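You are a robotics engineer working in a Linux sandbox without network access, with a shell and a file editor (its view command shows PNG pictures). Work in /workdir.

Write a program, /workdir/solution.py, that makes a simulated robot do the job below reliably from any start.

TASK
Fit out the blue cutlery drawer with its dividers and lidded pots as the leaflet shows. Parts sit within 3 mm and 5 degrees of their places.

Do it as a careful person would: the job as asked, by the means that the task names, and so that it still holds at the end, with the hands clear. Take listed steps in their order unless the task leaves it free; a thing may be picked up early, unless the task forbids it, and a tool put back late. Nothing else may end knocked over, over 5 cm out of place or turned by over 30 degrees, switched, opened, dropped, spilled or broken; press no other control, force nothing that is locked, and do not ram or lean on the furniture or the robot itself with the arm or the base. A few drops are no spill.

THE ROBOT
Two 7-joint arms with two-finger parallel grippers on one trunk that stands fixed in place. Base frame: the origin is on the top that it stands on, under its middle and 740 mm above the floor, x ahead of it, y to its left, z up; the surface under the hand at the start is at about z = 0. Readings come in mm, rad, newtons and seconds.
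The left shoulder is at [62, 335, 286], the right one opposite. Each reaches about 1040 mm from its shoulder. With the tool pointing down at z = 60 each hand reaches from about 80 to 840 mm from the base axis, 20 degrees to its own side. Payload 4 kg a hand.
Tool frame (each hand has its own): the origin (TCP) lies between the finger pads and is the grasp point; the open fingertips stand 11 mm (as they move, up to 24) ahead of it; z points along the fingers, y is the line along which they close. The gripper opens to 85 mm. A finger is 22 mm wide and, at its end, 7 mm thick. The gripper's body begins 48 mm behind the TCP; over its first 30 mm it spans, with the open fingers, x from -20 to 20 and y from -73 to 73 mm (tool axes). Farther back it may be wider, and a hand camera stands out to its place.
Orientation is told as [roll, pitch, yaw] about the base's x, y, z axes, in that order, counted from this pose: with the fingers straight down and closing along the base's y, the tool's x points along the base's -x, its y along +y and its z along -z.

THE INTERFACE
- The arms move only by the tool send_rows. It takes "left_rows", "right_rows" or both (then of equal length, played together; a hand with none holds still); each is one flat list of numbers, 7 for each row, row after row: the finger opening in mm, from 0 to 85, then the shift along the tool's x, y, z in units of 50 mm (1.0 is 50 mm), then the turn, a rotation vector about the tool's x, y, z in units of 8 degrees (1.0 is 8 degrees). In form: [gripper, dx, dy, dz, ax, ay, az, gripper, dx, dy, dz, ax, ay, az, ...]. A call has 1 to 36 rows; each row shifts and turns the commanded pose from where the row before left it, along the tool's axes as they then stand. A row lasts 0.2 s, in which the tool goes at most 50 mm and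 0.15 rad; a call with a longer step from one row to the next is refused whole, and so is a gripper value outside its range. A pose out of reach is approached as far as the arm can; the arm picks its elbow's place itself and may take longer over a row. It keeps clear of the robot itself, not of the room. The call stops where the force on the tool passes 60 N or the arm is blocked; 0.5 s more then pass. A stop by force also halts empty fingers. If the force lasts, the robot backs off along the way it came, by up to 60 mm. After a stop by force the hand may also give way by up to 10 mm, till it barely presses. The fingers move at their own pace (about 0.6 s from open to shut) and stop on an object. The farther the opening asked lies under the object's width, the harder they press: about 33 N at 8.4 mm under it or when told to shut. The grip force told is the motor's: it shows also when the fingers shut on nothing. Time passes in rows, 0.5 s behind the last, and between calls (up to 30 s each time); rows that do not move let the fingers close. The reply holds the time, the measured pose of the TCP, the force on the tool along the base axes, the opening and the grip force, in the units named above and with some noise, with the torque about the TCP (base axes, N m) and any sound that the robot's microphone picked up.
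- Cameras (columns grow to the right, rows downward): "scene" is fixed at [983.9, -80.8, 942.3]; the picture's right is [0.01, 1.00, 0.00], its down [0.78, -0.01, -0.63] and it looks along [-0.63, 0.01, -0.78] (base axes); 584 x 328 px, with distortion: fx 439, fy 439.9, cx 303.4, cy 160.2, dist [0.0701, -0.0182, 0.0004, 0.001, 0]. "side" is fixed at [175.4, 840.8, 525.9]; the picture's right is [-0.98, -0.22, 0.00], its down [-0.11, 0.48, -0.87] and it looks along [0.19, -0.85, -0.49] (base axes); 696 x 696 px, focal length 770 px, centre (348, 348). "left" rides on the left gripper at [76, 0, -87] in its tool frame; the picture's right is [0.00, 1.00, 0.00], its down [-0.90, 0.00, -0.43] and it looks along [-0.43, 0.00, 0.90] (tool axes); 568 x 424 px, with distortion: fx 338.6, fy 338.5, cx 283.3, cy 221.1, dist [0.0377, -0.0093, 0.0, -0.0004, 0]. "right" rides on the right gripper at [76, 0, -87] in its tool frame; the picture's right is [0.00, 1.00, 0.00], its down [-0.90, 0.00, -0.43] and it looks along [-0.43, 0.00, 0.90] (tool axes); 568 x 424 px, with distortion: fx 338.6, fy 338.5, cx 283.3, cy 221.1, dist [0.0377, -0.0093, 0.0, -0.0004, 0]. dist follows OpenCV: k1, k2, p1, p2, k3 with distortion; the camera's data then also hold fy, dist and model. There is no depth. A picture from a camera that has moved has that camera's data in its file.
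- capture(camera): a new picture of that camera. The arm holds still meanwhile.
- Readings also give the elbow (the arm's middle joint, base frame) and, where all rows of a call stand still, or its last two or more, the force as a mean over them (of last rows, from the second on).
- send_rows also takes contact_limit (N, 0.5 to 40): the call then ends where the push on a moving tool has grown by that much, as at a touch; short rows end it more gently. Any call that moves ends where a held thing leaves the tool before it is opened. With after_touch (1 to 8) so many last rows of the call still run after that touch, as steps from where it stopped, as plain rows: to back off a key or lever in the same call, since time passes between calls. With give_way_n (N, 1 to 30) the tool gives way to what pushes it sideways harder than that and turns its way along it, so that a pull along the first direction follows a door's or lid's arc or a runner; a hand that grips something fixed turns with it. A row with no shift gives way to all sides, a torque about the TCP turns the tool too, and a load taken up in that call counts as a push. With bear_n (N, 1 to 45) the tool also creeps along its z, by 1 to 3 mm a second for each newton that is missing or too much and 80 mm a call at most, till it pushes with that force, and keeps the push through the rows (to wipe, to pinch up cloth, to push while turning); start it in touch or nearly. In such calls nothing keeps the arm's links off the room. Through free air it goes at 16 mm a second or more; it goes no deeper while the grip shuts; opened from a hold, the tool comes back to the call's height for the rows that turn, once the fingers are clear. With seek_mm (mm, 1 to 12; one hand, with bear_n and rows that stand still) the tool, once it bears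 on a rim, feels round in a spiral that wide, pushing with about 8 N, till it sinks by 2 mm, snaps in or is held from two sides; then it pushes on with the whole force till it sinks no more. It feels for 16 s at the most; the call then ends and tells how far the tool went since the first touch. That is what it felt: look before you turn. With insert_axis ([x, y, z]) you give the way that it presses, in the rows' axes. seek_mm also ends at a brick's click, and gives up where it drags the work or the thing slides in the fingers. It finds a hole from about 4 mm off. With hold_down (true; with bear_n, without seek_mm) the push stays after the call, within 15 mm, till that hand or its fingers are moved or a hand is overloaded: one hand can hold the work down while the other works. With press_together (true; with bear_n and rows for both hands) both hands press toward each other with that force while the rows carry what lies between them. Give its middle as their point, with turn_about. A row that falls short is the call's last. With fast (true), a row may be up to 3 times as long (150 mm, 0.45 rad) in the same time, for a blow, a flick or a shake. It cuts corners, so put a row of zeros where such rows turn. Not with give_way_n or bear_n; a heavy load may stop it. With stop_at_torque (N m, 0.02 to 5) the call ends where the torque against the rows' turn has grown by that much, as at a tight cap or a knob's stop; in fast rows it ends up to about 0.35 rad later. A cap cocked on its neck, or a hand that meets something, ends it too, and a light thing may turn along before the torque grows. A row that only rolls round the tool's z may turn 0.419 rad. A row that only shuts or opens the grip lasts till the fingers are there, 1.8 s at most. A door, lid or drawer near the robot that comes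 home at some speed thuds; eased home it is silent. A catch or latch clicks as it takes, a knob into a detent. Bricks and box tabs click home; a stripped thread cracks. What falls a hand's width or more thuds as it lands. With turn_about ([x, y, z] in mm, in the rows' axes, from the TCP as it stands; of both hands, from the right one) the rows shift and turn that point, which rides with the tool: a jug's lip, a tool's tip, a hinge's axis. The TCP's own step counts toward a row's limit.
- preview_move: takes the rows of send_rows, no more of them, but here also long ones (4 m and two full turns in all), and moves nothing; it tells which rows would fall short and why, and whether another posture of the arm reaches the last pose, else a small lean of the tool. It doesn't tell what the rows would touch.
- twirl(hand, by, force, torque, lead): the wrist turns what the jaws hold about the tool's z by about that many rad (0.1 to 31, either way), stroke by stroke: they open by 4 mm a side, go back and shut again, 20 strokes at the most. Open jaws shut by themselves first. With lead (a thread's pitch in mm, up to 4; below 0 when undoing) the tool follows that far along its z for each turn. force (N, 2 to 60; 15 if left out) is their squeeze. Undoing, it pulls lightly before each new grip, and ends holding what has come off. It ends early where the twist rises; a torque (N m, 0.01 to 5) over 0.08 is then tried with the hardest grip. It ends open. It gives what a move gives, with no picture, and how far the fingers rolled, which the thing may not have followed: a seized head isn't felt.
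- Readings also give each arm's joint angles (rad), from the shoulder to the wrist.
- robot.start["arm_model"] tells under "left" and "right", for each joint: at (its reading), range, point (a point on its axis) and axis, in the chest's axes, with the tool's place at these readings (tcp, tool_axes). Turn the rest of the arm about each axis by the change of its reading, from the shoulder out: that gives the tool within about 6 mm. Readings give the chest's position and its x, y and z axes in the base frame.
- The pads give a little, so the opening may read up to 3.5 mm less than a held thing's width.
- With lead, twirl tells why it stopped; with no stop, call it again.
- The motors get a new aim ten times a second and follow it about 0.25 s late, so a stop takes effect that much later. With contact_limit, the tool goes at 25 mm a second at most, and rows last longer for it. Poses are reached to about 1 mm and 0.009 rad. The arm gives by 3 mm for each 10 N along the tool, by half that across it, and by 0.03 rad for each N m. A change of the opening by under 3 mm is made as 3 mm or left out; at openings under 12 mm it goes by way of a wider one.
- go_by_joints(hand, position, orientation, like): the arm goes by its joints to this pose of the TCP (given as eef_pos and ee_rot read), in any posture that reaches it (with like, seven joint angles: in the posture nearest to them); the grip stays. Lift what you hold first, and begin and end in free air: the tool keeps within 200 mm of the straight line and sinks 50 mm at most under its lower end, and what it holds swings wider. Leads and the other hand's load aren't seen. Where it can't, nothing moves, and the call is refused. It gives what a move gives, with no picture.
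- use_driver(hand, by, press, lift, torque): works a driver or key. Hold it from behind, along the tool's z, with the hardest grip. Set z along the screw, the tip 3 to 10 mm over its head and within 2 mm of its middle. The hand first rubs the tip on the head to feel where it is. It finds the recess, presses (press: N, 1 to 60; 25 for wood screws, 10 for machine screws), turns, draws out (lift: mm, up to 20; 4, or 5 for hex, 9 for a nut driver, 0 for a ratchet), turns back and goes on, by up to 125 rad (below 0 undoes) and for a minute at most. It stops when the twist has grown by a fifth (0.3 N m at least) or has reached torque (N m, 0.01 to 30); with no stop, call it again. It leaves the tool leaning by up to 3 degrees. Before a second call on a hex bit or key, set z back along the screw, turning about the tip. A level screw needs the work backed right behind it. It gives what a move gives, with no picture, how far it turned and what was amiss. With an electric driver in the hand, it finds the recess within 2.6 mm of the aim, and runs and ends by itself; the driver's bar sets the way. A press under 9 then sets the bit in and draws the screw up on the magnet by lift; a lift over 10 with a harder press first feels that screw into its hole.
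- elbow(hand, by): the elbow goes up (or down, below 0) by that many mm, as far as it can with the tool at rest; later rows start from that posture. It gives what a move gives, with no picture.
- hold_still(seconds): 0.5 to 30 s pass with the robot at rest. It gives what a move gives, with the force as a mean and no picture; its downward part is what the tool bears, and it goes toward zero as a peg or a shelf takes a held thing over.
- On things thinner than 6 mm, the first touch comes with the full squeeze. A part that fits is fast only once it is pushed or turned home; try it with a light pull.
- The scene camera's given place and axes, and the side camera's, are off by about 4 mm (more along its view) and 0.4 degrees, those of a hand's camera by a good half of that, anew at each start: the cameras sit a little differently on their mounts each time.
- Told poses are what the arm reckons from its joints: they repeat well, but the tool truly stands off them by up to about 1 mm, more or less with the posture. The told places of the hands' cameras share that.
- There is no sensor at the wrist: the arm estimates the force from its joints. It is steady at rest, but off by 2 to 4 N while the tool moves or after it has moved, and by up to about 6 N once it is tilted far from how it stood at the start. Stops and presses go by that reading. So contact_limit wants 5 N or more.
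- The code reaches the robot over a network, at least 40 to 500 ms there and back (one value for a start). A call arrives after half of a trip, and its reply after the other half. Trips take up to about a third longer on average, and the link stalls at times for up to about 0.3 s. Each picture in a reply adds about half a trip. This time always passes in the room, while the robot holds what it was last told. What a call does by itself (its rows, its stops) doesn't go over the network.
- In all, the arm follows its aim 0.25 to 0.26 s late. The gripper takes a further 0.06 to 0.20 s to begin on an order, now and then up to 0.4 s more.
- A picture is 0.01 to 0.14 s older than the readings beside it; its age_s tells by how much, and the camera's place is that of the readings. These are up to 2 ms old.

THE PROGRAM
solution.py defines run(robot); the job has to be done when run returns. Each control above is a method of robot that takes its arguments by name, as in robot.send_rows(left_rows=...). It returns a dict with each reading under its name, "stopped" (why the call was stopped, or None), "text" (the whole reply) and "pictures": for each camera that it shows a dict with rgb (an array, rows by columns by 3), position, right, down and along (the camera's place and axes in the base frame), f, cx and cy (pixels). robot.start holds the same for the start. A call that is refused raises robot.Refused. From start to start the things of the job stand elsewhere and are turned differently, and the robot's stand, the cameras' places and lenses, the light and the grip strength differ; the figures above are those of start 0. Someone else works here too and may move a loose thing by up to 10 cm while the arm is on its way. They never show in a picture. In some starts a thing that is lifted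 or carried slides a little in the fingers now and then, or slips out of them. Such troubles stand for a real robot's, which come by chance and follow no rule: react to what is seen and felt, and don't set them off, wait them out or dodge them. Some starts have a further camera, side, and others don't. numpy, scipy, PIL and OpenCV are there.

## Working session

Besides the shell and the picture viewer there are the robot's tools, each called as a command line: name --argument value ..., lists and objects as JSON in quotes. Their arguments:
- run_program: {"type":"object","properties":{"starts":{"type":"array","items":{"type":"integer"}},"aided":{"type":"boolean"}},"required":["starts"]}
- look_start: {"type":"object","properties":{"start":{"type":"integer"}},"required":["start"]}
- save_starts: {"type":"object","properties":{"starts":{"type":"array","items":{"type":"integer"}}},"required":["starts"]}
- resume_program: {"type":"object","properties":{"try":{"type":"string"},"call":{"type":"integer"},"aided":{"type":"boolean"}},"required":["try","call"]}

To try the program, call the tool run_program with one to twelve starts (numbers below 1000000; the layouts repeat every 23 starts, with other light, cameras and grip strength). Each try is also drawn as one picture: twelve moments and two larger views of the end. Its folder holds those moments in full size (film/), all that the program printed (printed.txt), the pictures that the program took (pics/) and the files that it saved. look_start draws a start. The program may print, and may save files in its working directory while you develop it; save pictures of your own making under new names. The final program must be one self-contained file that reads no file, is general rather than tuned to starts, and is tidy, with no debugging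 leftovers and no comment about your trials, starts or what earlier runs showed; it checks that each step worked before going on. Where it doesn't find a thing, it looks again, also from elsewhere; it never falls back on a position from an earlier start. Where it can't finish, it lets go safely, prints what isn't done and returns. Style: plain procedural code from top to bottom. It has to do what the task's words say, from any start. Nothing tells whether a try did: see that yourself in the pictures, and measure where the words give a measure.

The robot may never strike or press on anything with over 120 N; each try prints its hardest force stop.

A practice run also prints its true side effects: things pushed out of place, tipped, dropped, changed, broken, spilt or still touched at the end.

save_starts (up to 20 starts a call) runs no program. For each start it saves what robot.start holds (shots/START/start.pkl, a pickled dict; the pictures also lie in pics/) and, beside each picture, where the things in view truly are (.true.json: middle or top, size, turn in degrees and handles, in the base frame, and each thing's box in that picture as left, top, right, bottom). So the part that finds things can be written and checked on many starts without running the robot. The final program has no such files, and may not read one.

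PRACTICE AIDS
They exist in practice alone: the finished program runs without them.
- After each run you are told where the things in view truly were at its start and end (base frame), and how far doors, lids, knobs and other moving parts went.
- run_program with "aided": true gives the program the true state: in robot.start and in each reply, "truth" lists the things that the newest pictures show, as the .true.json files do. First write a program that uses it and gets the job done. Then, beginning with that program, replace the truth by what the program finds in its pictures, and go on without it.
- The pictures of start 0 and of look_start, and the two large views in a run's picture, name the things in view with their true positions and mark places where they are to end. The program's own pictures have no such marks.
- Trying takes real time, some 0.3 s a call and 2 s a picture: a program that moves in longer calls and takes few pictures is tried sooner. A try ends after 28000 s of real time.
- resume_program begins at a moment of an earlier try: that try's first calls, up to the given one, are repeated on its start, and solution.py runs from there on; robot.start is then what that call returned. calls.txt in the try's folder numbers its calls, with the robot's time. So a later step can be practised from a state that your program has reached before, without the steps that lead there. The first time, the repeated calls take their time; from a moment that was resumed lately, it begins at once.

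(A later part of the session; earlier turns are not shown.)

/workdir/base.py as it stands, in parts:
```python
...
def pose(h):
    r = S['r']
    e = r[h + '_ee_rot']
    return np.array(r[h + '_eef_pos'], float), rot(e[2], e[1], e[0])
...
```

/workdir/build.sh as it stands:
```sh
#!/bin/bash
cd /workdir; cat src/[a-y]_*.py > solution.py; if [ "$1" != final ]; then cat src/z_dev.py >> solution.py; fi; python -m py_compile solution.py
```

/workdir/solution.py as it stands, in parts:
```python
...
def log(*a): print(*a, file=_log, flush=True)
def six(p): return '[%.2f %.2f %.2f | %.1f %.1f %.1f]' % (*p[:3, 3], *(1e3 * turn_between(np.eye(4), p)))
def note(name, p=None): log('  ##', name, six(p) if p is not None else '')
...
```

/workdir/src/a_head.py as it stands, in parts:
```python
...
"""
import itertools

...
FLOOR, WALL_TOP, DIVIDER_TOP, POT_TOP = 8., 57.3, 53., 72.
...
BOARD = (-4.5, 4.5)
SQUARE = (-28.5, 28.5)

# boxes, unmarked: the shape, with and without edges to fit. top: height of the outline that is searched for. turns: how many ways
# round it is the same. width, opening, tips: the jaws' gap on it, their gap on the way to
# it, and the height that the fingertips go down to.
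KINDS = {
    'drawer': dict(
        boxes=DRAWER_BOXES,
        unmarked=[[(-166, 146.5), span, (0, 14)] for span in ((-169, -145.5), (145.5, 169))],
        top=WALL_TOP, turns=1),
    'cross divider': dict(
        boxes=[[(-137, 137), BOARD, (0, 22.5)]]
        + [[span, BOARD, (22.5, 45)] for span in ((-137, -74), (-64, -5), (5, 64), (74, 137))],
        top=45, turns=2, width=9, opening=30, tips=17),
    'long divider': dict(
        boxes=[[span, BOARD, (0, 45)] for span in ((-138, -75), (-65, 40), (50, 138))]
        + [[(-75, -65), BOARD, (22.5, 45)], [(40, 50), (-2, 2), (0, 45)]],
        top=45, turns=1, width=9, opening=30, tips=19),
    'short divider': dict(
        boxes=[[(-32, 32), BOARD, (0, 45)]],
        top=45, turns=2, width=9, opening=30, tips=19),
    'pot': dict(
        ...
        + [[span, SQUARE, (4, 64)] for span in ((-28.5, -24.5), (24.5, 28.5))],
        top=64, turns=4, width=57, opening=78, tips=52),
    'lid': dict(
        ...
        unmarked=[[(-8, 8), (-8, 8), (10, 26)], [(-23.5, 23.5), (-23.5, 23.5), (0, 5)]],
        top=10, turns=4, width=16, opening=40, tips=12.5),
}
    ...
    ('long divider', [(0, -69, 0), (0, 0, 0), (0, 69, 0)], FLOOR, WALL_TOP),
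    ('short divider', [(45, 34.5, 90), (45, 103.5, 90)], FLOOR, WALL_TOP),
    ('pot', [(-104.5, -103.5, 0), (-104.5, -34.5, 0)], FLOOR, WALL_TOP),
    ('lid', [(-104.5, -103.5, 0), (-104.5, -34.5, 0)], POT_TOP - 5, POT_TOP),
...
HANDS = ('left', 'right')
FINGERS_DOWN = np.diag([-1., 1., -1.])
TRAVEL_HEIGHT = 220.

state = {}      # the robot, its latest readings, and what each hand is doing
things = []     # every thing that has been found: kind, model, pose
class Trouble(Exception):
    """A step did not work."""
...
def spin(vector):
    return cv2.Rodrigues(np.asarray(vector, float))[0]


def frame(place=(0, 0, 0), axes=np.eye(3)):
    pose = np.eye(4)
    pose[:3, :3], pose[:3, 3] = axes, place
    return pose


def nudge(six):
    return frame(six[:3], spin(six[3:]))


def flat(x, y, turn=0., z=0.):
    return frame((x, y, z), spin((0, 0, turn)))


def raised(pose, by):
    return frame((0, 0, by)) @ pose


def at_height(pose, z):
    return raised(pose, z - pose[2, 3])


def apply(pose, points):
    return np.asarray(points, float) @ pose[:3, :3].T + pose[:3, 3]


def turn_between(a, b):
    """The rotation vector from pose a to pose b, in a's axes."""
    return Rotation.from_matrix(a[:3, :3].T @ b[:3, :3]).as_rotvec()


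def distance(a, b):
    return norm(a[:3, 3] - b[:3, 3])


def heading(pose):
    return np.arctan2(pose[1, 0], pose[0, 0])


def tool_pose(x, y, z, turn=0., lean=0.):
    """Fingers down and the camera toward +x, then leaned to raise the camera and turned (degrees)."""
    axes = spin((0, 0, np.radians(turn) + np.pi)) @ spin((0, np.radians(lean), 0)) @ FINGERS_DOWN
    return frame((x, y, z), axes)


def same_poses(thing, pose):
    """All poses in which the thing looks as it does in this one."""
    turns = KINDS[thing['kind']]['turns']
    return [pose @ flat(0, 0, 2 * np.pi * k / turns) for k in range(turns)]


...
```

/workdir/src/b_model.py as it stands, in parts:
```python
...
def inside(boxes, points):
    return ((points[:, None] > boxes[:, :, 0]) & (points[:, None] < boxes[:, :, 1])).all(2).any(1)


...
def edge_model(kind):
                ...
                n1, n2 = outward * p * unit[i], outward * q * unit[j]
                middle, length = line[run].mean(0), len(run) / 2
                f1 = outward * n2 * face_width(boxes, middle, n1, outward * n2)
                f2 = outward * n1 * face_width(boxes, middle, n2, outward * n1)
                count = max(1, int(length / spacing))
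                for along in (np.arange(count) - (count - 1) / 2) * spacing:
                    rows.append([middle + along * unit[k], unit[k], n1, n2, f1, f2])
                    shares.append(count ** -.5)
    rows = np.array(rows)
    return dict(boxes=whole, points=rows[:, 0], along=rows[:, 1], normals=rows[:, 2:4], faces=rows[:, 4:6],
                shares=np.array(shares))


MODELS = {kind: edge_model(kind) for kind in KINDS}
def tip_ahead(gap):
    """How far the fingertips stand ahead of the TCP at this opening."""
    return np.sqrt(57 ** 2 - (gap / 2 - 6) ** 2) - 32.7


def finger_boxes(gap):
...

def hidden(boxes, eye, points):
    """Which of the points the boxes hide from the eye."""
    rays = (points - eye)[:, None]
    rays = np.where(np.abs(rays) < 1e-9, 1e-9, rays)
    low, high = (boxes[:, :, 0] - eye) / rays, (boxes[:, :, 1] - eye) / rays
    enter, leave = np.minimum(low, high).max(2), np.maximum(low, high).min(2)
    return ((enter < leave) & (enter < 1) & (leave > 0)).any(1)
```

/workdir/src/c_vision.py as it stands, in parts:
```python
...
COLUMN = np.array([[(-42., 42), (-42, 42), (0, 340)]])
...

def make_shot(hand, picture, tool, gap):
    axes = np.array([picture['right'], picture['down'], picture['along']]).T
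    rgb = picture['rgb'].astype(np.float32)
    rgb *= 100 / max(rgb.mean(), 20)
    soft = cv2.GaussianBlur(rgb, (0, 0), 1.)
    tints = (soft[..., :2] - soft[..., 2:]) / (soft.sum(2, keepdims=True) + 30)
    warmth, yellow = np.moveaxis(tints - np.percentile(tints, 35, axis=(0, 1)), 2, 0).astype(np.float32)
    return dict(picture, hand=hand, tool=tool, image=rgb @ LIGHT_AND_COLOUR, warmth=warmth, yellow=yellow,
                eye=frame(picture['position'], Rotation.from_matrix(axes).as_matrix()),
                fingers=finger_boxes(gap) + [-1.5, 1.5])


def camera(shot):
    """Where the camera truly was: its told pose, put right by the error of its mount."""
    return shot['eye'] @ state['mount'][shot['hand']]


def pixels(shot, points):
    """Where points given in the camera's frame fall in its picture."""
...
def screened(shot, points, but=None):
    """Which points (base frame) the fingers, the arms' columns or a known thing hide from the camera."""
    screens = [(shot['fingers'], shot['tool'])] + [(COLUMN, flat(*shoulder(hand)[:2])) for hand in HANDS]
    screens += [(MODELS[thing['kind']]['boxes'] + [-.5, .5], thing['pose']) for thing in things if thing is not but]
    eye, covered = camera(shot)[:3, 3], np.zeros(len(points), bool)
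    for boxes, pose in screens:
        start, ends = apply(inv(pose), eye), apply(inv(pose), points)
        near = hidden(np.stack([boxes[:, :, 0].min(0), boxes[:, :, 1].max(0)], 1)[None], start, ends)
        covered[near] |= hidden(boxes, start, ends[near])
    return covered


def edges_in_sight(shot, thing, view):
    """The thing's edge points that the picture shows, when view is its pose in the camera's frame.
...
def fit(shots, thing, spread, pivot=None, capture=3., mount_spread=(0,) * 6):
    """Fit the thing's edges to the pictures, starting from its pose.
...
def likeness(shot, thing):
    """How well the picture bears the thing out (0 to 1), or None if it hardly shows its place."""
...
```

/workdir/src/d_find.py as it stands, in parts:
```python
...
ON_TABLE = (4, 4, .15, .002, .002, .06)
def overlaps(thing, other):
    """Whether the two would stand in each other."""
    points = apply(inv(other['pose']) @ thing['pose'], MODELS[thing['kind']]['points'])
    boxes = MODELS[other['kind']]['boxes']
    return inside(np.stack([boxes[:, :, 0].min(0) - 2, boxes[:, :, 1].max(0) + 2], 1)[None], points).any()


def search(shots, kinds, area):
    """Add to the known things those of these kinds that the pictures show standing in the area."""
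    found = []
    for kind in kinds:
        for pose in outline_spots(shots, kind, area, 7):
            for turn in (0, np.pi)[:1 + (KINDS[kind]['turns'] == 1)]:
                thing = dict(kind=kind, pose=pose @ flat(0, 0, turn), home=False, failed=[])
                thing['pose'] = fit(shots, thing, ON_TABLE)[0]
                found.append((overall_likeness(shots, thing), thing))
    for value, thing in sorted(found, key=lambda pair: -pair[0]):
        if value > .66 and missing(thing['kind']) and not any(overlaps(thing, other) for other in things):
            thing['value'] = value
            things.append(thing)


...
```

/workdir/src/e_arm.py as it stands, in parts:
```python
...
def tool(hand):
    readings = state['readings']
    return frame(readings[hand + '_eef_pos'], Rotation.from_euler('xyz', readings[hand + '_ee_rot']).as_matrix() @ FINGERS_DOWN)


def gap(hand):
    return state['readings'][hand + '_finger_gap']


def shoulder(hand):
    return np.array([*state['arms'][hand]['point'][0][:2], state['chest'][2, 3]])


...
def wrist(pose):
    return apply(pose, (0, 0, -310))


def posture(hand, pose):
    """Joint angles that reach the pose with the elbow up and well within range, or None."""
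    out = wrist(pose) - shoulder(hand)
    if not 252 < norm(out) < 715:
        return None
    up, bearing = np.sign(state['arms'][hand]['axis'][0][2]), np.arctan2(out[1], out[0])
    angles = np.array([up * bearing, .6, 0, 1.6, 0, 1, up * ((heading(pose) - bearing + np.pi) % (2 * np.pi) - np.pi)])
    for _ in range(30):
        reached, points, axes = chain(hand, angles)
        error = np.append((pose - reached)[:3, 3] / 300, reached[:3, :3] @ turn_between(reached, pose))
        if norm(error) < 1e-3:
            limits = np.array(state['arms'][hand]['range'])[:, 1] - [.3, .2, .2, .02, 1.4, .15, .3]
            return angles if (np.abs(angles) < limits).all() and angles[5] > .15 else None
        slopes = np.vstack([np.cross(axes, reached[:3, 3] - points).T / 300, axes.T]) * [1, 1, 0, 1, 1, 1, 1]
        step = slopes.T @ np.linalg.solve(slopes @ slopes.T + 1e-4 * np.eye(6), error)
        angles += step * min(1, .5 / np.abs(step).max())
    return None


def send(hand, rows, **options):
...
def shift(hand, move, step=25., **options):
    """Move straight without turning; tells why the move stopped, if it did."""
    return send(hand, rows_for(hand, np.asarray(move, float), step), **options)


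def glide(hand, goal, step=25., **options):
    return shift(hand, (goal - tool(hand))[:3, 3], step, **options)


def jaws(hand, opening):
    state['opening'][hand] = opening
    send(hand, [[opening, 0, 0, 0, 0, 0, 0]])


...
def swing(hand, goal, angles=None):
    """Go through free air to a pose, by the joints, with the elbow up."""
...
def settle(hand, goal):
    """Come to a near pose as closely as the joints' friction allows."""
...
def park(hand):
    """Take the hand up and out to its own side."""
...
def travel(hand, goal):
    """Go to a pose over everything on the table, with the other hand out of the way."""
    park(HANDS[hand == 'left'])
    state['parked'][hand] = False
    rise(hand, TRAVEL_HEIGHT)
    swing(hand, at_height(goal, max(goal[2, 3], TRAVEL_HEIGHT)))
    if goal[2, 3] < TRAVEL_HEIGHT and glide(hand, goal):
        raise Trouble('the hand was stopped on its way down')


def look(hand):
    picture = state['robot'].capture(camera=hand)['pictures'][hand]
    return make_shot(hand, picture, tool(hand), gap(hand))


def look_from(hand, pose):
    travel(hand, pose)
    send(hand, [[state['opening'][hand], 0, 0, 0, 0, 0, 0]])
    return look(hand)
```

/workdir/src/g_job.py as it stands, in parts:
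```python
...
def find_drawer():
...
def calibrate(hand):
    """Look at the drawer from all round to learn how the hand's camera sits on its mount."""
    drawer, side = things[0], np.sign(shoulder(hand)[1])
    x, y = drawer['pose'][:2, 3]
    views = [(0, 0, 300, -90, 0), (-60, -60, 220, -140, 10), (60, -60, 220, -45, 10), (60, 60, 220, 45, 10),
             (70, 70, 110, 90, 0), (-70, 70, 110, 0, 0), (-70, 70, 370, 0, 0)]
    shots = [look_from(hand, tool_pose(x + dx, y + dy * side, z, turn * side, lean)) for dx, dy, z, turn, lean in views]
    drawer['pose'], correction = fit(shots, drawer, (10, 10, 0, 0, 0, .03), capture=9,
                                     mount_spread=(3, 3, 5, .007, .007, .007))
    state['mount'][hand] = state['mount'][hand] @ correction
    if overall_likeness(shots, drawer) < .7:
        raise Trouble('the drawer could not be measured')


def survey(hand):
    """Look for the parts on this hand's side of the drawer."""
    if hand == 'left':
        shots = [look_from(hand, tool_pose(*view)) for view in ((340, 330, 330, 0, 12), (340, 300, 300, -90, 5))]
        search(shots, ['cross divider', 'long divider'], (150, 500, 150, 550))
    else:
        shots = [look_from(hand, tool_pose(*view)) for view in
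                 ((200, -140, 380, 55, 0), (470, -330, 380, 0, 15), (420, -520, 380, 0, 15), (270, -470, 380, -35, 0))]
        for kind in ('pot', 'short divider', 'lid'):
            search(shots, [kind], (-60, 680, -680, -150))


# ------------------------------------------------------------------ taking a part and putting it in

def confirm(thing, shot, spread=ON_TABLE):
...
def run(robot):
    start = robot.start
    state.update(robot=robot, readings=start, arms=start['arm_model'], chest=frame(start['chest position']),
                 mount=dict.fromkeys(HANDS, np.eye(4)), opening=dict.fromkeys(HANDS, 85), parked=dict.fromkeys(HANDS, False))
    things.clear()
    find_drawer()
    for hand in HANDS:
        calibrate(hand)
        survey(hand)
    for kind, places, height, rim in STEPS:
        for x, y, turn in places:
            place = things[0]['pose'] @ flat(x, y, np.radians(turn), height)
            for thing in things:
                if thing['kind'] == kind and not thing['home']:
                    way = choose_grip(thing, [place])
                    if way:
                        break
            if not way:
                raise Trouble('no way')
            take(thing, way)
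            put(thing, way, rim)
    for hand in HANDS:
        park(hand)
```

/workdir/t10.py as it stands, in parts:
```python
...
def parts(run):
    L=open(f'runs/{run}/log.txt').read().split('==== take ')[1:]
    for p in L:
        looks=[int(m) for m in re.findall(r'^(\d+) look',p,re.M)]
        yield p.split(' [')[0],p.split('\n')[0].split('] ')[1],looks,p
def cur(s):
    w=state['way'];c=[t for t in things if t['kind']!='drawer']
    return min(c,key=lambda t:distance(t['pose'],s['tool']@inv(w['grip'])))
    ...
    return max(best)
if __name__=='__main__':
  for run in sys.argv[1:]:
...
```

View /workdir/start0/pics/000_side.png

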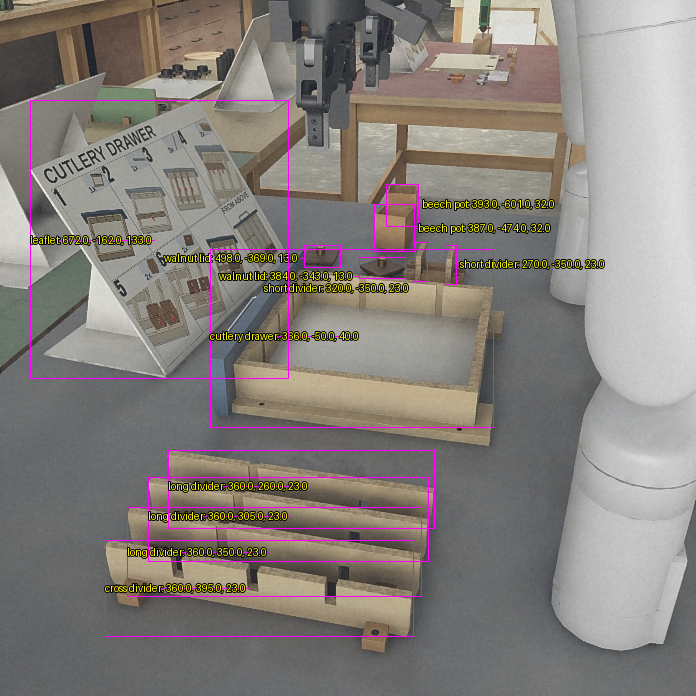

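```bash
cd /workdir; cp -r src src_v1; python - <<'E'
import re
def sub(f,a,b,n=1):
    s=open(f).read(); assert s.count(a)>=1,(f,a); open(f,'w').write(s.replace(a,b) if n==0 else s.replace(a,b,n))
f='src/a_head.py'
sub(f,"""# boxes, unmarked: the shape, with and without edges to fit. top: height of the outline that is searched for. turns: how many ways
# round it is the same. width, opening, tips: the jaws' gap on it, their gap on the way to
# it, and the height that the fingertips go down to.
""","""BOTH_SIDES = ((-27, -6), (6, 27))

# boxes, unmarked: the shape, with and without edges to fit. top: the height of the outline
# that is searched for. turns: how many ways round it is the same. width, opening, tips: the
# jaws' gap on it, their gap on the way to it, and the height that the fingertips go down to.
# press: the jaws' gap with which it is pressed home, and the point where they do so.
""")
sub(f,"SQUARE = (-28.5, 28.5)\n\nBOTH","SQUARE = (-28.5, 28.5)\nBOTH")
sub(f,"""        top=WALL_TOP, turns=1),
""","""        top=WALL_TOP, turns=1),
    'long stand': dict(
        boxes=[[x, y, (0, 12.5)] for x in ((-121, -101), (101, 121)) for y in BOTH_SIDES]),
    'short stand': dict(
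        boxes=[[x, y, (0, 12.5)] for x in ((-28, -8), (8, 28)) for y in BOTH_SIDES]),
""")
sub(f,"top=45, turns=2, width=9, opening=30, tips=17)","top=45, turns=2, width=9, opening=30, tips=15, press=(0, (25, 0, 45)))")
sub(f,"top=45, turns=1, width=9, opening=30, tips=19)","top=45, turns=1, width=9, opening=30, tips=15, press=(0, (0, 0, 45)))")
sub(f,"top=45, turns=2, width=9, opening=30, tips=19)","top=45, turns=2, width=9, opening=30, tips=19, press=(0, (0, 0, 45)))")
sub(f,"opening=78, tips=52)","opening=78, tips=52, press=(46, (0, 0, 64)))")
sub(f,"opening=40, tips=12.5)","opening=40, tips=12.5, press=(0, (0, 0, 26)))")
sub(f,"[(45, 34.5, 90), (45, 103.5, 90)]","[(45, 103.5, 90), (45, 34.5, 90)]")
sub(f,"[(-104.5, -103.5, 0), (-104.5, -34.5, 0)]","[(-104.5, -34.5, 0), (-104.5, -103.5, 0)]",0)
sub(f,"TRAVEL_HEIGHT = 220.\n","""UP = np.array([0., 0., 1.])
TRAVEL_HEIGHT = 220.    # of the tool, on its way over everything on the table
CARRY_HEIGHT = 96.      # of a part's underside, on its way to the drawer
""")
sub(f,"""def raised(pose, by):
    return frame((0, 0, by)) @ pose
""","""def raised(pose, by, way=UP):
    return frame(by * way) @ pose
""")
f='src/b_model.py'
sub(f,"""    rows = np.array(rows)
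""","""    rows = np.array(rows)
    if 'divider' in kind:   # the ends taper toward the foot
        x, _, z = rows[:, 0].T
        rows[:, 0, 0] -= np.sign(x) * (np.abs(x) == boxes[:, 0].max()) * np.maximum(2 - z / 5, 0)
""")
sub(f,"""def hidden(boxes""","""def hand_boxes(gap):
    \"\"\"The fingers, the gripper's body, its camera and the wrist, in the tool's frame.\"\"\"
    return np.array([*finger_boxes(gap), [(-20, 20), (-40, 40), (-80, -48)], [(-38, 38), (-45, 45), (-150, -55)],
                     [(50, 105), (-40, 40), (-125, -70)], [(-42, 42), (-42, 42), (-330, -150)]])


def points_in(boxes, spacing):
    grids = [np.meshgrid(*(np.linspace(low, high, int((high - low) / spacing) + 2) for low, high in box)) for box in boxes]
    return np.vstack([np.stack(grid, -1).reshape(-1, 3) for grid in grids])


def bounds(boxes):
    return np.stack([boxes[:, :, 0].min(0), boxes[:, :, 1].max(0)], 1)[None]


def away_from(boxes, points):
    \"\"\"How far each point is from the nearest box; less than zero inside one.\"\"\"
    beyond = np.maximum(boxes[:, :, 0] - points[:, None], points[:, None] - boxes[:, :, 1])
    return (norm(np.maximum(beyond, 0), axis=2) + np.minimum(beyond.max(2), 0)).min(1)


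def hidden(boxes""")
f='src/c_vision.py'
sub(f,"""def make_shot(hand, picture, tool, gap):
    axes = np.array([picture['right'], picture['down'], picture['along']]).T
""","""def make_shot(hand, picture, tool, screens):
""")
sub(f,"""warmth=warmth, yellow=yellow,
                eye=frame(picture['position'], Rotation.from_matrix(axes).as_matrix()),
                fingers=finger_boxes(gap) + [-1.5, 1.5])""","warmth=warmth, yellow=yellow, screens=screens)")
sub(f,"""    \"\"\"Where the camera truly was: its told pose, put right by the error of its mount.\"\"\"
    return shot['eye'] @""","    return shot['tool'] @")
sub(f,"""Which points (base frame) the fingers, the arms' columns or a known thing hide from the camera.\"\"\"
    screens = [(shot['fingers'], shot['tool'])] + [(COLUMN, flat(*shoulder(hand)[:2])) for hand in HANDS]
    screens += [""","""Which points (base frame) the robot or a known thing hides from the camera.\"\"\"
    screens = shot['screens'] + [""")
sub(f,"hidden(np.stack([boxes[:, :, 0].min(0), boxes[:, :, 1].max(0)], 1)[None], start, ends)","hidden(bounds(boxes), start, ends)")
f='src/d_find.py'
sub(f,"""    boxes = MODELS[other['kind']]['boxes']
    return inside(np.stack([boxes[:, :, 0].min(0) - 2, boxes[:, :, 1].max(0) + 2], 1)[None], points).any()""",
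"""    return 'stand' not in other['kind'] and inside(bounds(MODELS[other['kind']]['boxes']) + [-2, 2], points).any()""")
sub(f,"home=False, failed=[])","home=False)")
sub(f,"            thing['value'] = value\n","")
f='src/e_arm.py'
sub(f,"""    picture = state['robot'].capture(camera=hand)['pictures'][hand]
    return make_shot(hand, picture, tool(hand), gap(hand))
""","""    other = HANDS[hand == 'left']
    screens = [(finger_boxes(gap(hand)) + [-1.5, 1.5], tool(hand)), (hand_boxes(gap(other)) + [-3, 3], tool(other))]
    screens += [(COLUMN, flat(*shoulder(name)[:2])) for name in HANDS]
    return make_shot(hand, state['robot'].capture(camera=hand)['pictures'][hand], tool(hand), screens)
""")
sub(f,"""def look(hand):""","""def carry(hand, goal):
    \"\"\"Go level to a pose, in hops so short that the tool keeps its height.\"\"\"
    start, angles = tool(hand), posture(hand, goal)
    if angles is None:
        raise Trouble('a pose is out of reach')
    change = angles - state['readings'][hand + '_joint angles']
    turn = heading(goal) - heading(start)
    turn += 2 * np.pi * np.round((turning_sense(hand) * (change[0] + change[6]) - turn) / (2 * np.pi))
    hops = int(max(distance(start, goal) / 80, abs(turn) / .6)) + 1
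    for share in np.arange(1, hops) / hops:
        hop = frame((start + share * (goal - start))[:3, 3], spin(share * turn * UP) @ start[:3, :3])
        outward = (wrist(hop) - shoulder(hand)) * [1, 1, 0]
        for wider in range(0, 200, 10):
            if posture(hand, raised(hop, wider, outward / norm(outward))) is not None:
                swing(hand, raised(hop, wider, outward / norm(outward)))
                break
    swing(hand, goal)


def look(hand):""")
sub(f,"""def posture(hand, pose):""","""def turning_sense(hand):
    \"\"\"The sense in which the first and the last joint turn a downward tool, seen from above.\"\"\"
    return np.sign(state['arms'][hand]['axis'][0][2])


def posture(hand, pose):""")
sub(f,"np.sign(state['arms'][hand]['axis'][0][2]), np.arctan2","turning_sense(hand), np.arctan2")
E
cat > src/f_plan.py <<'E'
# ------------------------------------------------------------------ choosing a grip

def upward(pose):
    """The way up that lies along the finger pads of a tool in this pose."""
    up = UP - pose[2, 1] * pose[:3, 1]
    return up / max(norm(up), 1e-6)


def grip_on(kind, turn, lean):
    """The tool's pose in a part's frame, when it holds the part from above."""
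    grip = tool_pose(0, 0, 0, turn, lean)
    along, slant = grip[:3, 2], np.radians(lean)
    middle = KINDS[kind]['tips'] + 11 * abs(np.sin(slant)) + 7 * np.cos(slant)
    grip[:3, 3] = (0, 0, middle) - (tip_ahead(KINDS[kind]['width']) - 7) * along
    return grip


@functools.cache
def hand_points(*gaps):
    return np.vstack([points_in(finger_boxes(gap), 7) for gap in gaps] + [points_in(hand_boxes(0)[8:], 15)])


def room_around(points, but):
    """The least distance from these points to the trunk, an arm's column or a known thing."""
    posts = [shoulder(hand) for hand in HANDS] + [state['chest'][:3, 3]]
    least = min(40, *(norm((points - post)[:, :2], axis=1).min() - 50 for post in posts))
    for thing in things:
        boxes, local = MODELS[thing['kind']]['boxes'], apply(inv(thing['pose']), points)
        if thing is not but:
            least = away_from(boxes, local[inside(bounds(boxes) + [-15, 15], local)]).min(initial=least)
    return least


def clearance(pose, way, but):
    """How much room a hand has where it takes or leaves a part, and on its way there."""
    points = apply(pose, hand_points(way['opening'], way['width']))
    points = points[points[:, 2] < max(140, points[:, 2].min() + 1)]
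    return min(points[:, 2].min() + 1.5, room_around(np.vstack([points + back * upward(pose) for back in (0, 15, 35)]), but))


def near_leaflet(pose):
    """How far the hand reaches into the space beyond the drawer's front, where the leaflet leans."""
    x, y, z = apply(inv(things[0]['pose']) @ pose, [(0, 0, 20), (105, 0, -70), (0, -75, -50), (0, 75, -50)]).T
    return max(0, np.minimum(x - 190 - np.minimum(z, 280) / 1.4, 370 - np.abs(y)).max())


def within_reach(hand, pose):
    """Whether the arm can go straight up from the pose, clear of the trunk and the other arm."""
    line = np.linspace(shoulder(hand), wrist(pose), 25)[:, :2]
    other = shoulder(HANDS[hand == 'left'])[:2]
    return (norm(line - state['chest'][:2, 3], axis=1).min() > 85 and norm(line - other, axis=1).min() > 190
            and posture(hand, pose) is not None and posture(hand, aloft(pose)) is not None)


def awkwardness(hand, pose):
    """A cost for poses near the limits of the arm or near the leaflet, and for those that failed before."""
    low, high = wrist(pose) - shoulder(hand), wrist(aloft(pose)) - shoulder(hand)
    if norm(low) < 252 or norm(high) > 715:
        return np.inf
    roll = abs((heading(pose) - np.arctan2(low[1], low[0]) + np.pi) % (2 * np.pi) - np.pi)
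    failures = sum(distance(pose, other) < 25 and norm(turn_between(pose, other)) < .3 for other in state['failed'])
    return .3 * max(0, 265 - norm(low)) + .2 * max(0, norm(high) - 670) + 1.5 * roll ** 2 + .2 * near_leaflet(pose) + 20 * failures


def choose_way(parts, place):
    """The best way to take one of these standing parts to a place, or None."""
    kind, ways = parts[0]['kind'], []
    turns = np.arange(0, 360, {'lid': 22.5, 'pot': 90}.get(kind, 180))
    leans = range(-20, 21, 5) if 'divider' in kind else range(-36, 25, 4)
    for thing, hand, turn, lean in itertools.product(parts, HANDS, turns, leans):
        grip = grip_on(kind, turn, lean)
        cost = abs(lean) + awkwardness(hand, thing['pose'] @ grip) + distance(thing['pose'], place) / 100
        if cost < np.inf:
            ways += [dict(thing=thing, hand=hand, grip=grip, width=KINDS[kind]['width'], opening=KINDS[kind]['opening'],
                          goal=goal, cost=cost + awkwardness(hand, goal @ grip)) for goal in same_poses(thing, place)]
    best, best_cost = None, np.inf
    for way in sorted(ways, key=lambda way: way['cost']):
        start, end = way['thing']['pose'] @ way['grip'], way['goal'] @ way['grip']
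        if way['cost'] >= best_cost:
            break
        if within_reach(way['hand'], start) and within_reach(way['hand'], end):
            room = clearance(start, way, way['thing'])
            cost = way['cost'] + 2 * max(0, 12 - room)
            if room > 3 and cost < best_cost and clearance(end, way, way['thing']) > 1.5:
                best, best_cost = way, cost
    return best


E
python - <<'E'
def sub(f,a,b,n=1):
    s=open(f).read(); assert s.count(a)>=1,(f,a); open(f,'w').write(s.replace(a,b) if n==0 else s.replace(a,b,n))
sub('/workdir/src/a_head.py','import itertools','import functools\nimport itertools')
sub('/workdir/src/a_head.py','def apply(','''def aloft(pose):
    return at_height(pose, max(pose[2, 3], TRAVEL_HEIGHT))


def apply(''')
sub('/workdir/src/e_arm.py',"swing(hand, at_height(goal, max(goal[2, 3], TRAVEL_HEIGHT)))","swing(hand, aloft(goal))")
E
python -V
```

```text
Python 3.13.15
```

```bash
cd /workdir; python - <<'E'
s=open('src/g_job.py').read()
head=s[:s.index('# ------------------------------------------------------------------ taking a part')]
head=head.replace("""    state['mount'][hand] = state['mount'][hand] @ correction
""","""    state['mount'][hand] = state['mount'][hand] @ correction
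""")
head=head.replace("""(-60, 680, -680, -150))
""","""(-60, 680, -680, -150))
    for thing in list(things):
        if 'divider' in thing['kind'] and ('short' in thing['kind']) == (hand == 'right'):
            things.append(dict(kind='short stand' if hand == 'right' else 'long stand', pose=thing['pose'], home=False))
""")
head+='''def views_of(point, reach, count):
    """Pictures of a point from so far off, and from directions as different as one hand can manage."""
    best, best_spread = None, -np.inf
    for hand in HANDS:
        ways = []
        for turn, lean in itertools.product(range(0, 360, 30), (-10, 2, 14, 26, 38)):
            pose = tool_pose(0, 0, 0, turn, lean)
            sight = pose[:3, :3] @ (-.23, 0, .97)
            pose[:3, 3] = point - reach * sight - pose[:3, :3] @ state['mount'][hand][:3, 3]
            pose = raised(pose, max(0, 150 - pose[2, 3]), -sight)
            cost = awkwardness(hand, pose) / 400
            if cost < np.inf and near_leaflet(pose) == 0 and within_reach(hand, pose):
                ways.append((pose, sight, cost))
        chosen, spread = [], 0
        while ways and len(chosen) < count:
            merits = [min([norm(sight - other) for _, other, _ in chosen], default=1) - cost for _, sight, cost in ways]
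            spread += max(merits)
            chosen.append(ways.pop(np.argmax(merits)))
        if spread > best_spread:
            best, best_spread = (hand, chosen), spread
    hand, chosen = best
    jaws(hand, 85)
    return [look_from(hand, pose) for pose, _, _ in sorted(chosen, key=lambda way: heading(way[0]) % (2 * np.pi))]


'''
open('src/g_look.py','w').write(head)
E
rm src/g_job.py
cat > src/k_hand.py <<'E'
# ------------------------------------------------------------------ taking a part and putting it in
# A way tells which thing is held by which hand, with which grip (the tool's pose in the
# thing's frame), how wide the thing is there and how far the jaws open for it.

def confirm(thing, shot, spread):
    thing['pose'] = fit([shot], thing, spread)[0]
    value = likeness(shot, thing)
    if value is not None and value < .35:
        raise Trouble('the %s is not where it was' % thing['kind'])


def see_drawer(shot, spread, capture):
    """Measure the drawer anew; what is in it goes with it."""
    drawer = things[0]
    change = fit([shot], drawer, spread, capture=capture)[0] @ inv(drawer['pose'])
    for thing in things:
        if thing['home']:
            thing['pose'] = change @ thing['pose']


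def holds(way):
    return abs(gap(way['hand']) - way['width']) < 4


def see_held(way, shot, longest_slide):
    """Measure how the part sits in the fingers, and how far it has slid down in them."""
    thing, pose = way['thing'], shot['tool']
    if not holds(way):
        raise Trouble('the %s has slipped out of the fingers' % thing['kind'])
    up, across = upward(pose), pose[:3, 1]
    pivot = frame(pose[:3, 3], np.array([np.cross(across, up), across, up]).T)
    along, turn = {'lid': (1, .04), 'pot': (1, .003)}.get(thing['kind'], (0, .003))
    found = []
    for slide in np.arange(0, longest_slide + 1, 3):
        thing['pose'] = raised(pose @ way['held'], -slide, up)
        thing['pose'] = fit([shot], thing, (along, 1, 1.5 * (slide > 0), 0, 0, turn), pivot, capture=2)[0]
        found.append(((likeness(shot, thing) or 0) - .06 * (slide > 0), thing['pose']))
    thing['pose'] = max(found, key=lambda pair: pair[0])[1]
    way['slid'] += (pose @ way['held'] - thing['pose'])[:3, 3] @ up
    way['held'] = inv(pose) @ thing['pose']


def close_on(way, back, spread):
    """From where the hand looks at the part, go in against the direction back and grip it."""
    thing, hand = way['thing'], way['hand']
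    confirm(thing, look(hand), spread)
    if glide(hand, raised(thing['pose'] @ way['grip'], 60, back), 10):
        raise Trouble('the hand was stopped on its way to the %s' % thing['kind'])
    settle(hand, raised(thing['pose'] @ way['grip'], 50, back))
    if glide(hand, thing['pose'] @ way['grip'], 3, contact_limit=10):
        state['failed'].append(thing['pose'] @ way['grip'])
        raise Trouble('the fingers met something on their way to the %s' % thing['kind'])
    confirm(thing, look(hand), np.minimum(spread, (1.5, 1.5, 1.5, .01, .01, .01)))
    glide(hand, thing['pose'] @ way['grip'])
    jaws(hand, 0)
    way.update(start=tool(hand), slid=0)
    state['ways'].append(way)
    if not holds(way):
        state['failed'].append(way['start'])
        raise Trouble('the fingers missed the %s' % thing['kind'])
    off = inv(tool(hand)) @ thing['pose'] @ way['grip']
    left_off = np.append(off[:3, 3], turn_between(np.eye(4), off)) * [1, 0, 1, 0, 1, 0]   # the jaws centre it
    way['held'] = nudge(left_off) @ inv(way['grip'])


def take(way, spread):
    thing, hand = way['thing'], way['hand']
    state['part'] = thing
    up = upward(thing['pose'] @ way['grip'])
    travel(hand, raised(thing['pose'] @ way['grip'], 100, up))
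    jaws(hand, way['opening'])
    close_on(way, up, spread)


def lift(way, height):
    if shift(way['hand'], height * upward(tool(way['hand'])), 10) or not holds(way):
        raise Trouble('the %s could not be lifted' % way['thing']['kind'])


def release(way, back):
    """Open the jaws and draw the hand back."""
    jaws(way['hand'], way['opening'] if holds(way) else state['opening'][way['hand']])
    state['ways'][:] = [other for other in state['ways'] if other is not way]
    if shift(way['hand'], back):
        raise Trouble('the hand was stopped as it drew back')


def lay_down(way, pose):
    """Lower what the hand holds onto the place that this pose of the tool gives it, and let go."""
    travel(way['hand'], raised(pose, 45))
    touched = shift(way['hand'], (0, 0, -52), 2, contact_limit=6) and holds(way)
    release(way, 110 * upward(pose))
    return touched


def press(thing, hand):
    """Press a part home with the fingertips, and tell whether its top then is where it should be."""
    opening, point = KINDS[thing['kind']]['press']
    jaws(hand, opening)
    axes = tool(hand)[:3, :3]
    lowest = axes @ (-np.clip(220 * axes[2, 0], -11, 11), 0, tip_ahead(opening))
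    goal = frame(apply(thing['pose'], point) - lowest, axes)
    glide(hand, raised(goal, 55))
    for limit in (10, 22):
        touched = glide(hand, raised(goal, -5), 2, contact_limit=limit)
        home = touched and abs(tool(hand)[2, 3] - goal[2, 3]) < 2.2
        note('press', inv(goal) @ tool(hand))
        if home or not touched:
            break
    glide(hand, raised(goal, 100))
    return home


def put_in(way, step):
    """Take a standing part, carry it low to its place in the drawer and let it down there."""
    thing, hand, drawer = way['thing'], way['hand'], things[0]
    kind, place = thing['kind'], inv(drawer['pose']) @ way['goal']
    depth, grip_depth = step['rim'] - place[2, 3], KINDS[kind]['press'][1][2] - KINDS[kind]['tips']

    def over(height):
        return raised(drawer['pose'] @ place, height) @ inv(way['held'])

    def left_to_go():
        return tool(hand)[2, 3] - over(0)[2, 3]

    see_drawer(look_from(hand, raised(way['goal'] @ way['grip'], 150)), (3, 3, 0, 0, 0, .01), 4)
    take(way, ON_TABLE)
    see_held(way, look(hand), 0)
    lift(way, CARRY_HEIGHT)
    carry(hand, over(CARRY_HEIGHT - place[2, 3]))
    see_held(way, look(hand), grip_depth)
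    glide(hand, over(depth + 15), 5, contact_limit=8)
    shot = look(hand)
    see_held(way, shot, grip_depth - way['slid'])
    see_drawer(shot, (.5, .5, 0, 0, 0, .001), 1.5)
    settle(hand, over(depth + 6))
    note('aim', inv(drawer['pose'] @ place) @ tool(hand) @ way['held'])
    if not shift(hand, (0, 0, -11), 1, contact_limit=5):
        shift(hand, (0, 0, -left_to_go() - way['slid'] - 4), 2, contact_limit=10)
    note('down', inv(drawer['pose'] @ place) @ tool(hand) @ way['held'])
    if holds(way) and left_to_go() > 2.5:
        send(hand, [[0] * 7] * 2, bear_n=15, seek_mm=3, insert_axis=(-UP @ tool(hand)[:3, :3]).tolist())
        note('sought', inv(drawer['pose'] @ place) @ tool(hand) @ way['held'])
    if holds(way) and left_to_go() > 30:
        raise Trouble('the %s does not go in' % kind)
    home = holds(way) and abs(left_to_go()) < 2 and way['slid'] < 1
    release(way, 110 * UP)
    thing['pose'] = drawer['pose'] @ place
    if not (home or press(thing, hand)):
        raise Trouble('the %s is not down in its place' % kind)
    thing['home'], shot = step, look(hand)
    see_drawer(shot, (1, 1, 0, 0, 0, .002), 2)
    confirm(thing, shot, (1, 1, 0, 0, 0, .015) if kind in ('pot', 'lid') else (.1, .1, 0, 0, 0, 0))
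    note('final', inv(drawer['pose'] @ place) @ thing['pose'])
    state['part'] = None


E
cat > src/m_rescue.py <<'E'
def locate(kind, near):
    for _ in range(1):
        shots = views_of(near, 400, 4)
    raise RuntimeError('lost')

def stand_up(thing):
    raise RuntimeError('no way')

E
cat > src/r_run.py <<'E'
# ------------------------------------------------------------------ the job

def loose_parts():
    return [thing for thing in things if 'width' in KINDS[thing['kind']] and not thing['home']]


def forget(thing, near):
    things[:] = [other for other in things if other is not thing]
    state['lost'].append((thing['kind'], near))


def recover():
    """After a mishap: put back what a hand still holds, and give up the part's place as unknown."""
    thing, near = state['part'], None
    for way in state['ways'][::-1]:
        hand = way['hand']
        near = tool(hand)[:3, 3]
        try:
            if way is state['ways'][0] and holds(way):
                lay_down(way, way['start'])
            else:
                release(way, -100 * tool(hand)[:3, 2] if len(state['ways']) > 1 else 100 * upward(tool(hand)))
        except Trouble:
            shift(hand, (0, 0, 15 - tool(hand)[2, 3]), 3, contact_limit=8)
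            jaws(hand, way['opening'])
        near = tool(hand)[:3, 3]
    state['ways'].clear()
    if thing is not None:
        forget(thing, np.append((thing['pose'][:3, 3] if near is None else near)[:2], 25))
        state['part'] = None


def work_on(step):
    """Do the next thing that brings a part to this step's place."""
    kind, place = step['kind'], things[0]['pose'] @ step['place']
    parts = [thing for thing in loose_parts() if thing['kind'] == kind]
    if state['lost']:
        locate(*state['lost'][0])
    elif not parts:
        locate(kind, None)
    else:
        if kind == 'lid':
            pot = min((thing for thing in things if thing['kind'] == 'pot'), key=lambda pot: distance(pot['pose'], place))
            place = at_height(pot['pose'], place[2, 3])
        way = choose_way(parts, place)
        if way:
            put_in(way, step)
        else:
            stand_up(parts[0])


def run(robot):
    start = robot.start
    state.update(robot=robot, readings=start, arms=start['arm_model'], chest=frame(start['chest position']), mount={},
                 opening=dict.fromkeys(HANDS, 85), parked=dict.fromkeys(HANDS, False), ways=[], part=None, lost=[], failed=[])
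    things.clear()
    for hand in HANDS:
        picture = start['pictures'][hand]
        axes = Rotation.from_matrix(np.array([picture['right'], picture['down'], picture['along']]).T).as_matrix()
        state['mount'][hand] = inv(tool(hand)) @ frame(picture['position'], axes)
    steps = [dict(kind=kind, place=flat(x, y, np.radians(turn), height), rim=rim)
             for kind, places, height, rim in STEPS for x, y, turn in places]
    find_drawer()
    for hand in HANDS:
        calibrate(hand)
        survey(hand)
    for _ in range(40):
        undone = [step for step in steps if not any(thing['home'] is step for thing in things)]
        if not undone:
            break
        try:
            work_on(undone[0])
        except Trouble as trouble:
            print('Mishap:', trouble)
            recover()
    for hand in HANDS:
        park(hand)
E
cat > src/z_dev.py <<'E'


# ---- development logging
import pickle, time, traceback
np.set_printoptions(precision=2, suppress=True, linewidth=200, legacy='1.25')
_log = open('log.txt', 'w')
_n = [0]
def log(*a): print(*a, file=_log, flush=True)
def six(p): return '[%.2f %.2f %.2f | %.1f %.1f %.1f]' % (*p[:3, 3], *(1e3 * turn_between(np.eye(4), p)))
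def note(name, p=None): log('  ##', name, six(p) if p is not None else '')
def _dump(name, **more):
    pickle.dump(dict(things=things, state={k: v for k, v in state.items() if k not in ('robot', 'readings')}, **more), open(name, 'wb'))
_call = call
def call(control, **a):
    _n[0] += 1
    h = a.get('hand') or ('left' if 'left_rows' in a else 'right')
    try: s = _call(control, **a)
    except Exception as e:
        log(_n[0], control, 'EXC', repr(e)[:300]); raise
    r = state['readings']
    opt = {k: v for k, v in a.items() if k not in ('hand', 'left_rows', 'right_rows', 'position', 'orientation', 'like', 'insert_axis')}
    extra = [l for l in r['text'].split('\n') if not l.startswith(('left_', 'right_', 'clock', 'chest', 'left h', 'right h'))]
    log(_n[0], r['clock'], h[0], control[:4], len(a.get(h + '_rows', [])) // 7, opt or '', r[h + '_eef_pos'], r[h + '_ee_rot'], 'F', r[h + '_force'], r[h + '_finger_gap'], ('STOP ' + s[:150]) if s else '', ' / '.join(e for e in extra if 'seek_mm' in a or 'sound' in e.lower() or 'hear' in e.lower())[:400])
    return s
_look = look
def look(hand):
    _n[0] += 1
    s = _look(hand)
    log(_n[0], 'look', hand)
    _dump('s%03d.pkl' % _n[0], shot={k: v for k, v in s.items() if k not in ('image', 'warmth', 'yellow')})
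    return s
_take = take
def take(way, spread):
    thing = way['thing']; g = thing['pose'] @ way['grip']
    log('==== take', thing['kind'], six(thing['pose']), way['hand'], 'tool', g[:3, 3], 'z', g[:3, 2], 'width %.0f' % way['width'], 'call', _n[0])
    return _take(way, spread)
_see_held = see_held
def see_held(way, shot, *a):
    r = _see_held(way, shot, *a)
    note('held %.2f slid %.1f' % (likeness(shot, way['thing']) or -1, way['slid']), way['grip'] @ way['held']); return r
_see_drawer = see_drawer
def see_drawer(shot, *a):
    p = things[0]['pose']; r = _see_drawer(shot, *a)
    note('drawer %.2f' % (likeness(shot, things[0]) or -1), inv(p) @ things[0]['pose']); return r
_confirm = confirm
def confirm(thing, shot, *a):
    p = thing['pose']
    try: return _confirm(thing, shot, *a)
    finally: note('confirm %.2f' % (likeness(shot, thing) or -1), inv(p) @ thing['pose'])
_ti = Trouble.__init__
def _init(self, *a): log('!!!! TROUBLE', *a, 'call', _n[0]); _ti(self, *a)
Trouble.__init__ = _init
_locate = locate
def locate(kind, near):
    log('==== locate', kind, near, 'call', _n[0]); _dump('at%03d.pkl' % _n[0])
    return _locate(kind, near)
_run = run
def run(robot):
    try: _run(robot)
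    except Exception as e:
        log(traceback.format_exc()); print('CRASH', repr(e), _n[0])
E
cat > sh.py <<'E'
import sys,pickle,time,glob
exec(''.join(open(f).read() for f in sorted(glob.glob('/workdir/src/[a-y]_*.py'))))
def note(*a): pass
_s=pickle.load(open('/workdir/shots/5/start.pkl','rb'));state.update(arms=_s['arm_model'],chest=frame(_s['chest position']),failed=[],lost=[],ways=[])
np.set_printoptions(precision=2,suppress=True,linewidth=200,legacy='1.25')
def six(p): return '[%.2f %.2f %.2f | %.1f %.1f %.1f]' % (*p[:3, 3], *(1e3 * turn_between(np.eye(4), p)))
NOM=frame((76,0,-87),np.array([[0,1,0],[-.9,0,-.436],[-.436,0,.9]]).T);NOM[:3,:3]=Rotation.from_matrix(NOM[:3,:3]).as_matrix()
def load(run,n):
    d=pickle.load(open(f'/workdir/runs/{run}/s{n:03d}.pkl','rb'));v=d['shot']
    things[:]=d['things']
    if 'state' in d:
        state.update(d['state']);return make_shot(v['hand'],v,v['tool'],v['screens'])
    state['way']=d['way'];state['mount']={h:NOM@m for h,m in d['mount'].items()};t=v['eye']@inv(NOM)
    s=make_shot(v['hand'],v,t,[(finger_boxes(d['gap'])+[-1.5,1.5],t)]+[(COLUMN,flat(*shoulder(h)[:2])) for h in HANDS]);s['tool0']=v['tool'];return s
def draw(s,ts=(),k=1.,label=''):
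    im=cv2.resize(s['rgb'][:,:,::-1].copy(),None,fx=k,fy=k,interpolation=cv2.INTER_CUBIC)
    for t in ts:
        view=inv(camera(s))@t['pose'];n,_,o,b=edges_in_sight(s,t,view)
        for q,oo in zip(pixels(s,apply(view,MODELS[t['kind']]['points'][n])),o): cv2.circle(im,tuple(np.rint((q+.5)*k*8-4).astype(int)),8,(0,255,0) if oo else (255,0,255),-1,cv2.LINE_AA,3)
    cv2.putText(im,str(label),(5,20),0,.6,(0,255,255),2);return im
def sheet(ims,cols=3,name='a'):
    ims=list(ims)+[ims[0]*0]*(-len(ims)%cols)
    cv2.imwrite(f'/workdir/pics/{name}.png',np.vstack([np.hstack(ims[i:i+cols]) for i in range(0,len(ims),cols)]))
if __name__=='__main__':
    run=sys.argv[1];ov='-o' in sys.argv
    sheet([draw(load(run,int(n)),things if ov else (),1,n) for n in sys.argv[2:] if n[0]!='-'])
E
cat > t15.py <<'E'
from t10 import *
import sh
for run in sys.argv[1:]:
    out=[]
    for kind,head,looks,p in parts(run):
        if len(looks)<6: continue
        r=[]
        for n in looks[3:5]:
            s=load(run,n);w=state['way'];t=cur(s) if 0 else None
            a=load(run,looks[3]);held=state['way']['held'];s=load(run,n)
            t=dict(kind=kind,pose=None);things[:]=[x for x in things if x['home']]
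            way=dict(thing=t,hand=w['hand'],width=0,held=inv(s['tool'])@s['tool0']@held,slid=0);state['readings']={w['hand']+'_finger_gap':0}
            see_held(way,s,KINDS[kind]['press'][1][2]-KINDS[kind]['tips']);r.append('%.1f(%.0f)'%(way['slid'],10*(likeness(s,t) or 0)))
        out.append(kind[:2]+' '+' '.join(r))
    print(run[4:],' | '.join(out))
E
./build.sh; time python t15.py 013_start{0,1,2,3,5,6,7,8,9,11,12}
```

```text
start0 cr 7.0(8) 6.0(9) | lo 0.0(8) 6.2(8) | lo -0.0(8) 0.0(8) | lo 0.0(9) -0.0(9) | sh -0.0(0) -0.0(0) | sh 1.0(8) 0.0(9) | po 3.5(8) 3.1(8) | po 0.5(8) -0.0(9) | li 1.2(9) 0.8(9) | li -0.0(2) 8.7(2)
start1 cr 3.6(9) 0.0(8) | lo 0.0(9) -0.0(8) | lo 1.6(9) -0.0(10) | lo 0.0(9) 4.0(9) | sh -0.0(0) 0.0(0) | sh 2.8(9) -0.0(6) | po -0.0(7) -0.0(7) | po 0.0(8) -0.0(8) | li -0.0(9) -0.0(9)
start2 cr 0.0(7) -0.0(9) | lo -0.0(9) 0.0(8) | lo -0.0(9) 1.2(9) | lo 4.7(9) -0.0(8) | sh 1.6(9) 0.0(5) | sh -0.0(0) 0.0(0)
start3 cr 19.9(8) 19.8(9) | lo 3.8(9) 3.7(8) | lo 21.4(8) 17.7(7) | lo 0.0(9) -0.0(8) | sh -0.0(0) -0.0(0) | sh -0.0(9) 0.0(9) | po 4.1(9) 4.1(9) | po 0.7(8) -0.0(8) | li 0.1(8) 0.0(7) | li -0.0(7) 1.1(8)
start5 cr 0.0(8) -0.0(9) | lo 0.0(9) 0.9(8) | lo 0.0(8) 4.8(9) | lo 5.6(9) 3.9(9) | sh 0.0(8) 2.1(8) | sh 0.0(0) -0.0(0) | po 0.4(9) 0.0(9) | po 0.0(8) -0.0(8) | li -0.0(9) 0.0(9) | li -0.0(9) -0.0(9)
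start6 cr 8.8(8) 8.4(8) | lo -0.0(8) -0.0(7) | lo 6.5(8) 5.3(7) | lo 0.0(4) -0.0(0)
start7 cr 0.0(7) 0.0(9) | lo 0.0(8) 0.0(7) | lo 1.0(8) 1.6(9) | lo -0.0(7) -0.0(8) | sh -0.0(0) 0.0(0)
start8 cr 2.0(8) 1.4(8) | lo 1.2(9) 0.0(8) | lo 1.3(9) 1.0(9) | lo 1.3(10) 0.0(9) | sh 0.0(0) -0.0(0)
start9 cr 2.0(8) 1.6(8) | lo -0.0(8) -0.0(7) | lo 0.0(9) -0.0(8) | lo -0.0(1) 0.0(1)
start11 cr 2.3(8) 1.3(9) | lo 0.0(8) 0.0(8) | lo 1.4(10) 1.2(9) | lo 1.7(10) 5.5(8) | sh 0.0(0) 0.0(1)
start12 cr -0.0(8) -0.0(9) | lo -0.0(10) 0.0(9) | lo -0.0(10) 0.0(9) | lo -0.0(8) -0.0(8) | sh 0.0(8) -0.0(9) | sh 0.0(0) 0.0(0) | po -0.0(8) 0.0(8) | po 1.1(9) 0.9(9) | li -0.0(9) -0.0(9) | li 0.0(9) 0.0(9)
real	0m24.467s
user	0m24.368s
sys	0m0.208s
```

```bash
cd /workdir; grep -A40 "==== take short" runs/013_start12/log.txt | grep "take\|held\|look" | cut -c1-120; python - <<'E'
from t10 import *
ims=[]
for kind,head,looks,p in parts('013_start12'):
    if 'short' in kind:
        for n in looks[2:5]:
            s=load('013_start12',n);t=dict(kind=kind,pose=s['tool0']@state['way']['held']);things[:]=[x for x in things if x['home']];ims.append(draw(s,[t],1,n))
sheet(ims,3)
E
```

```text
==== take short divider [ 270.08 -299.41   -0.13] 89.8 left 180 lean 0 call 203
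209 look left
216 look left
219 look left
  ## held 0.68 [0.06 -1.28 0.18 | 0.0 -3.8 -1.7]
225 look left
  ## held 0.71 [0.06 -1.21 0.18 | 0.0 -3.8 -2.4]
227 look left
  ## held 0.76 [0.06 -0.98 0.18 | 0.0 -3.8 -2.3]
==== take short divider [ 220.03 -299.35   -0.26] 89.9 left 180 lean 15 call 237
243 look left
247 look left
250 look left
  ## held 0.70 [0.44 -1.19 -0.10 | 0.0 -0.9 -0.1]
256 look left
  ## held 0.83 [0.44 -1.02 -0.10 | -0.0 -0.9 0.2]
258 look left
  ## held 0.80 [0.44 -1.16 -0.10 | -0.0 -0.9 0.4]
264 look left
267 look left
```

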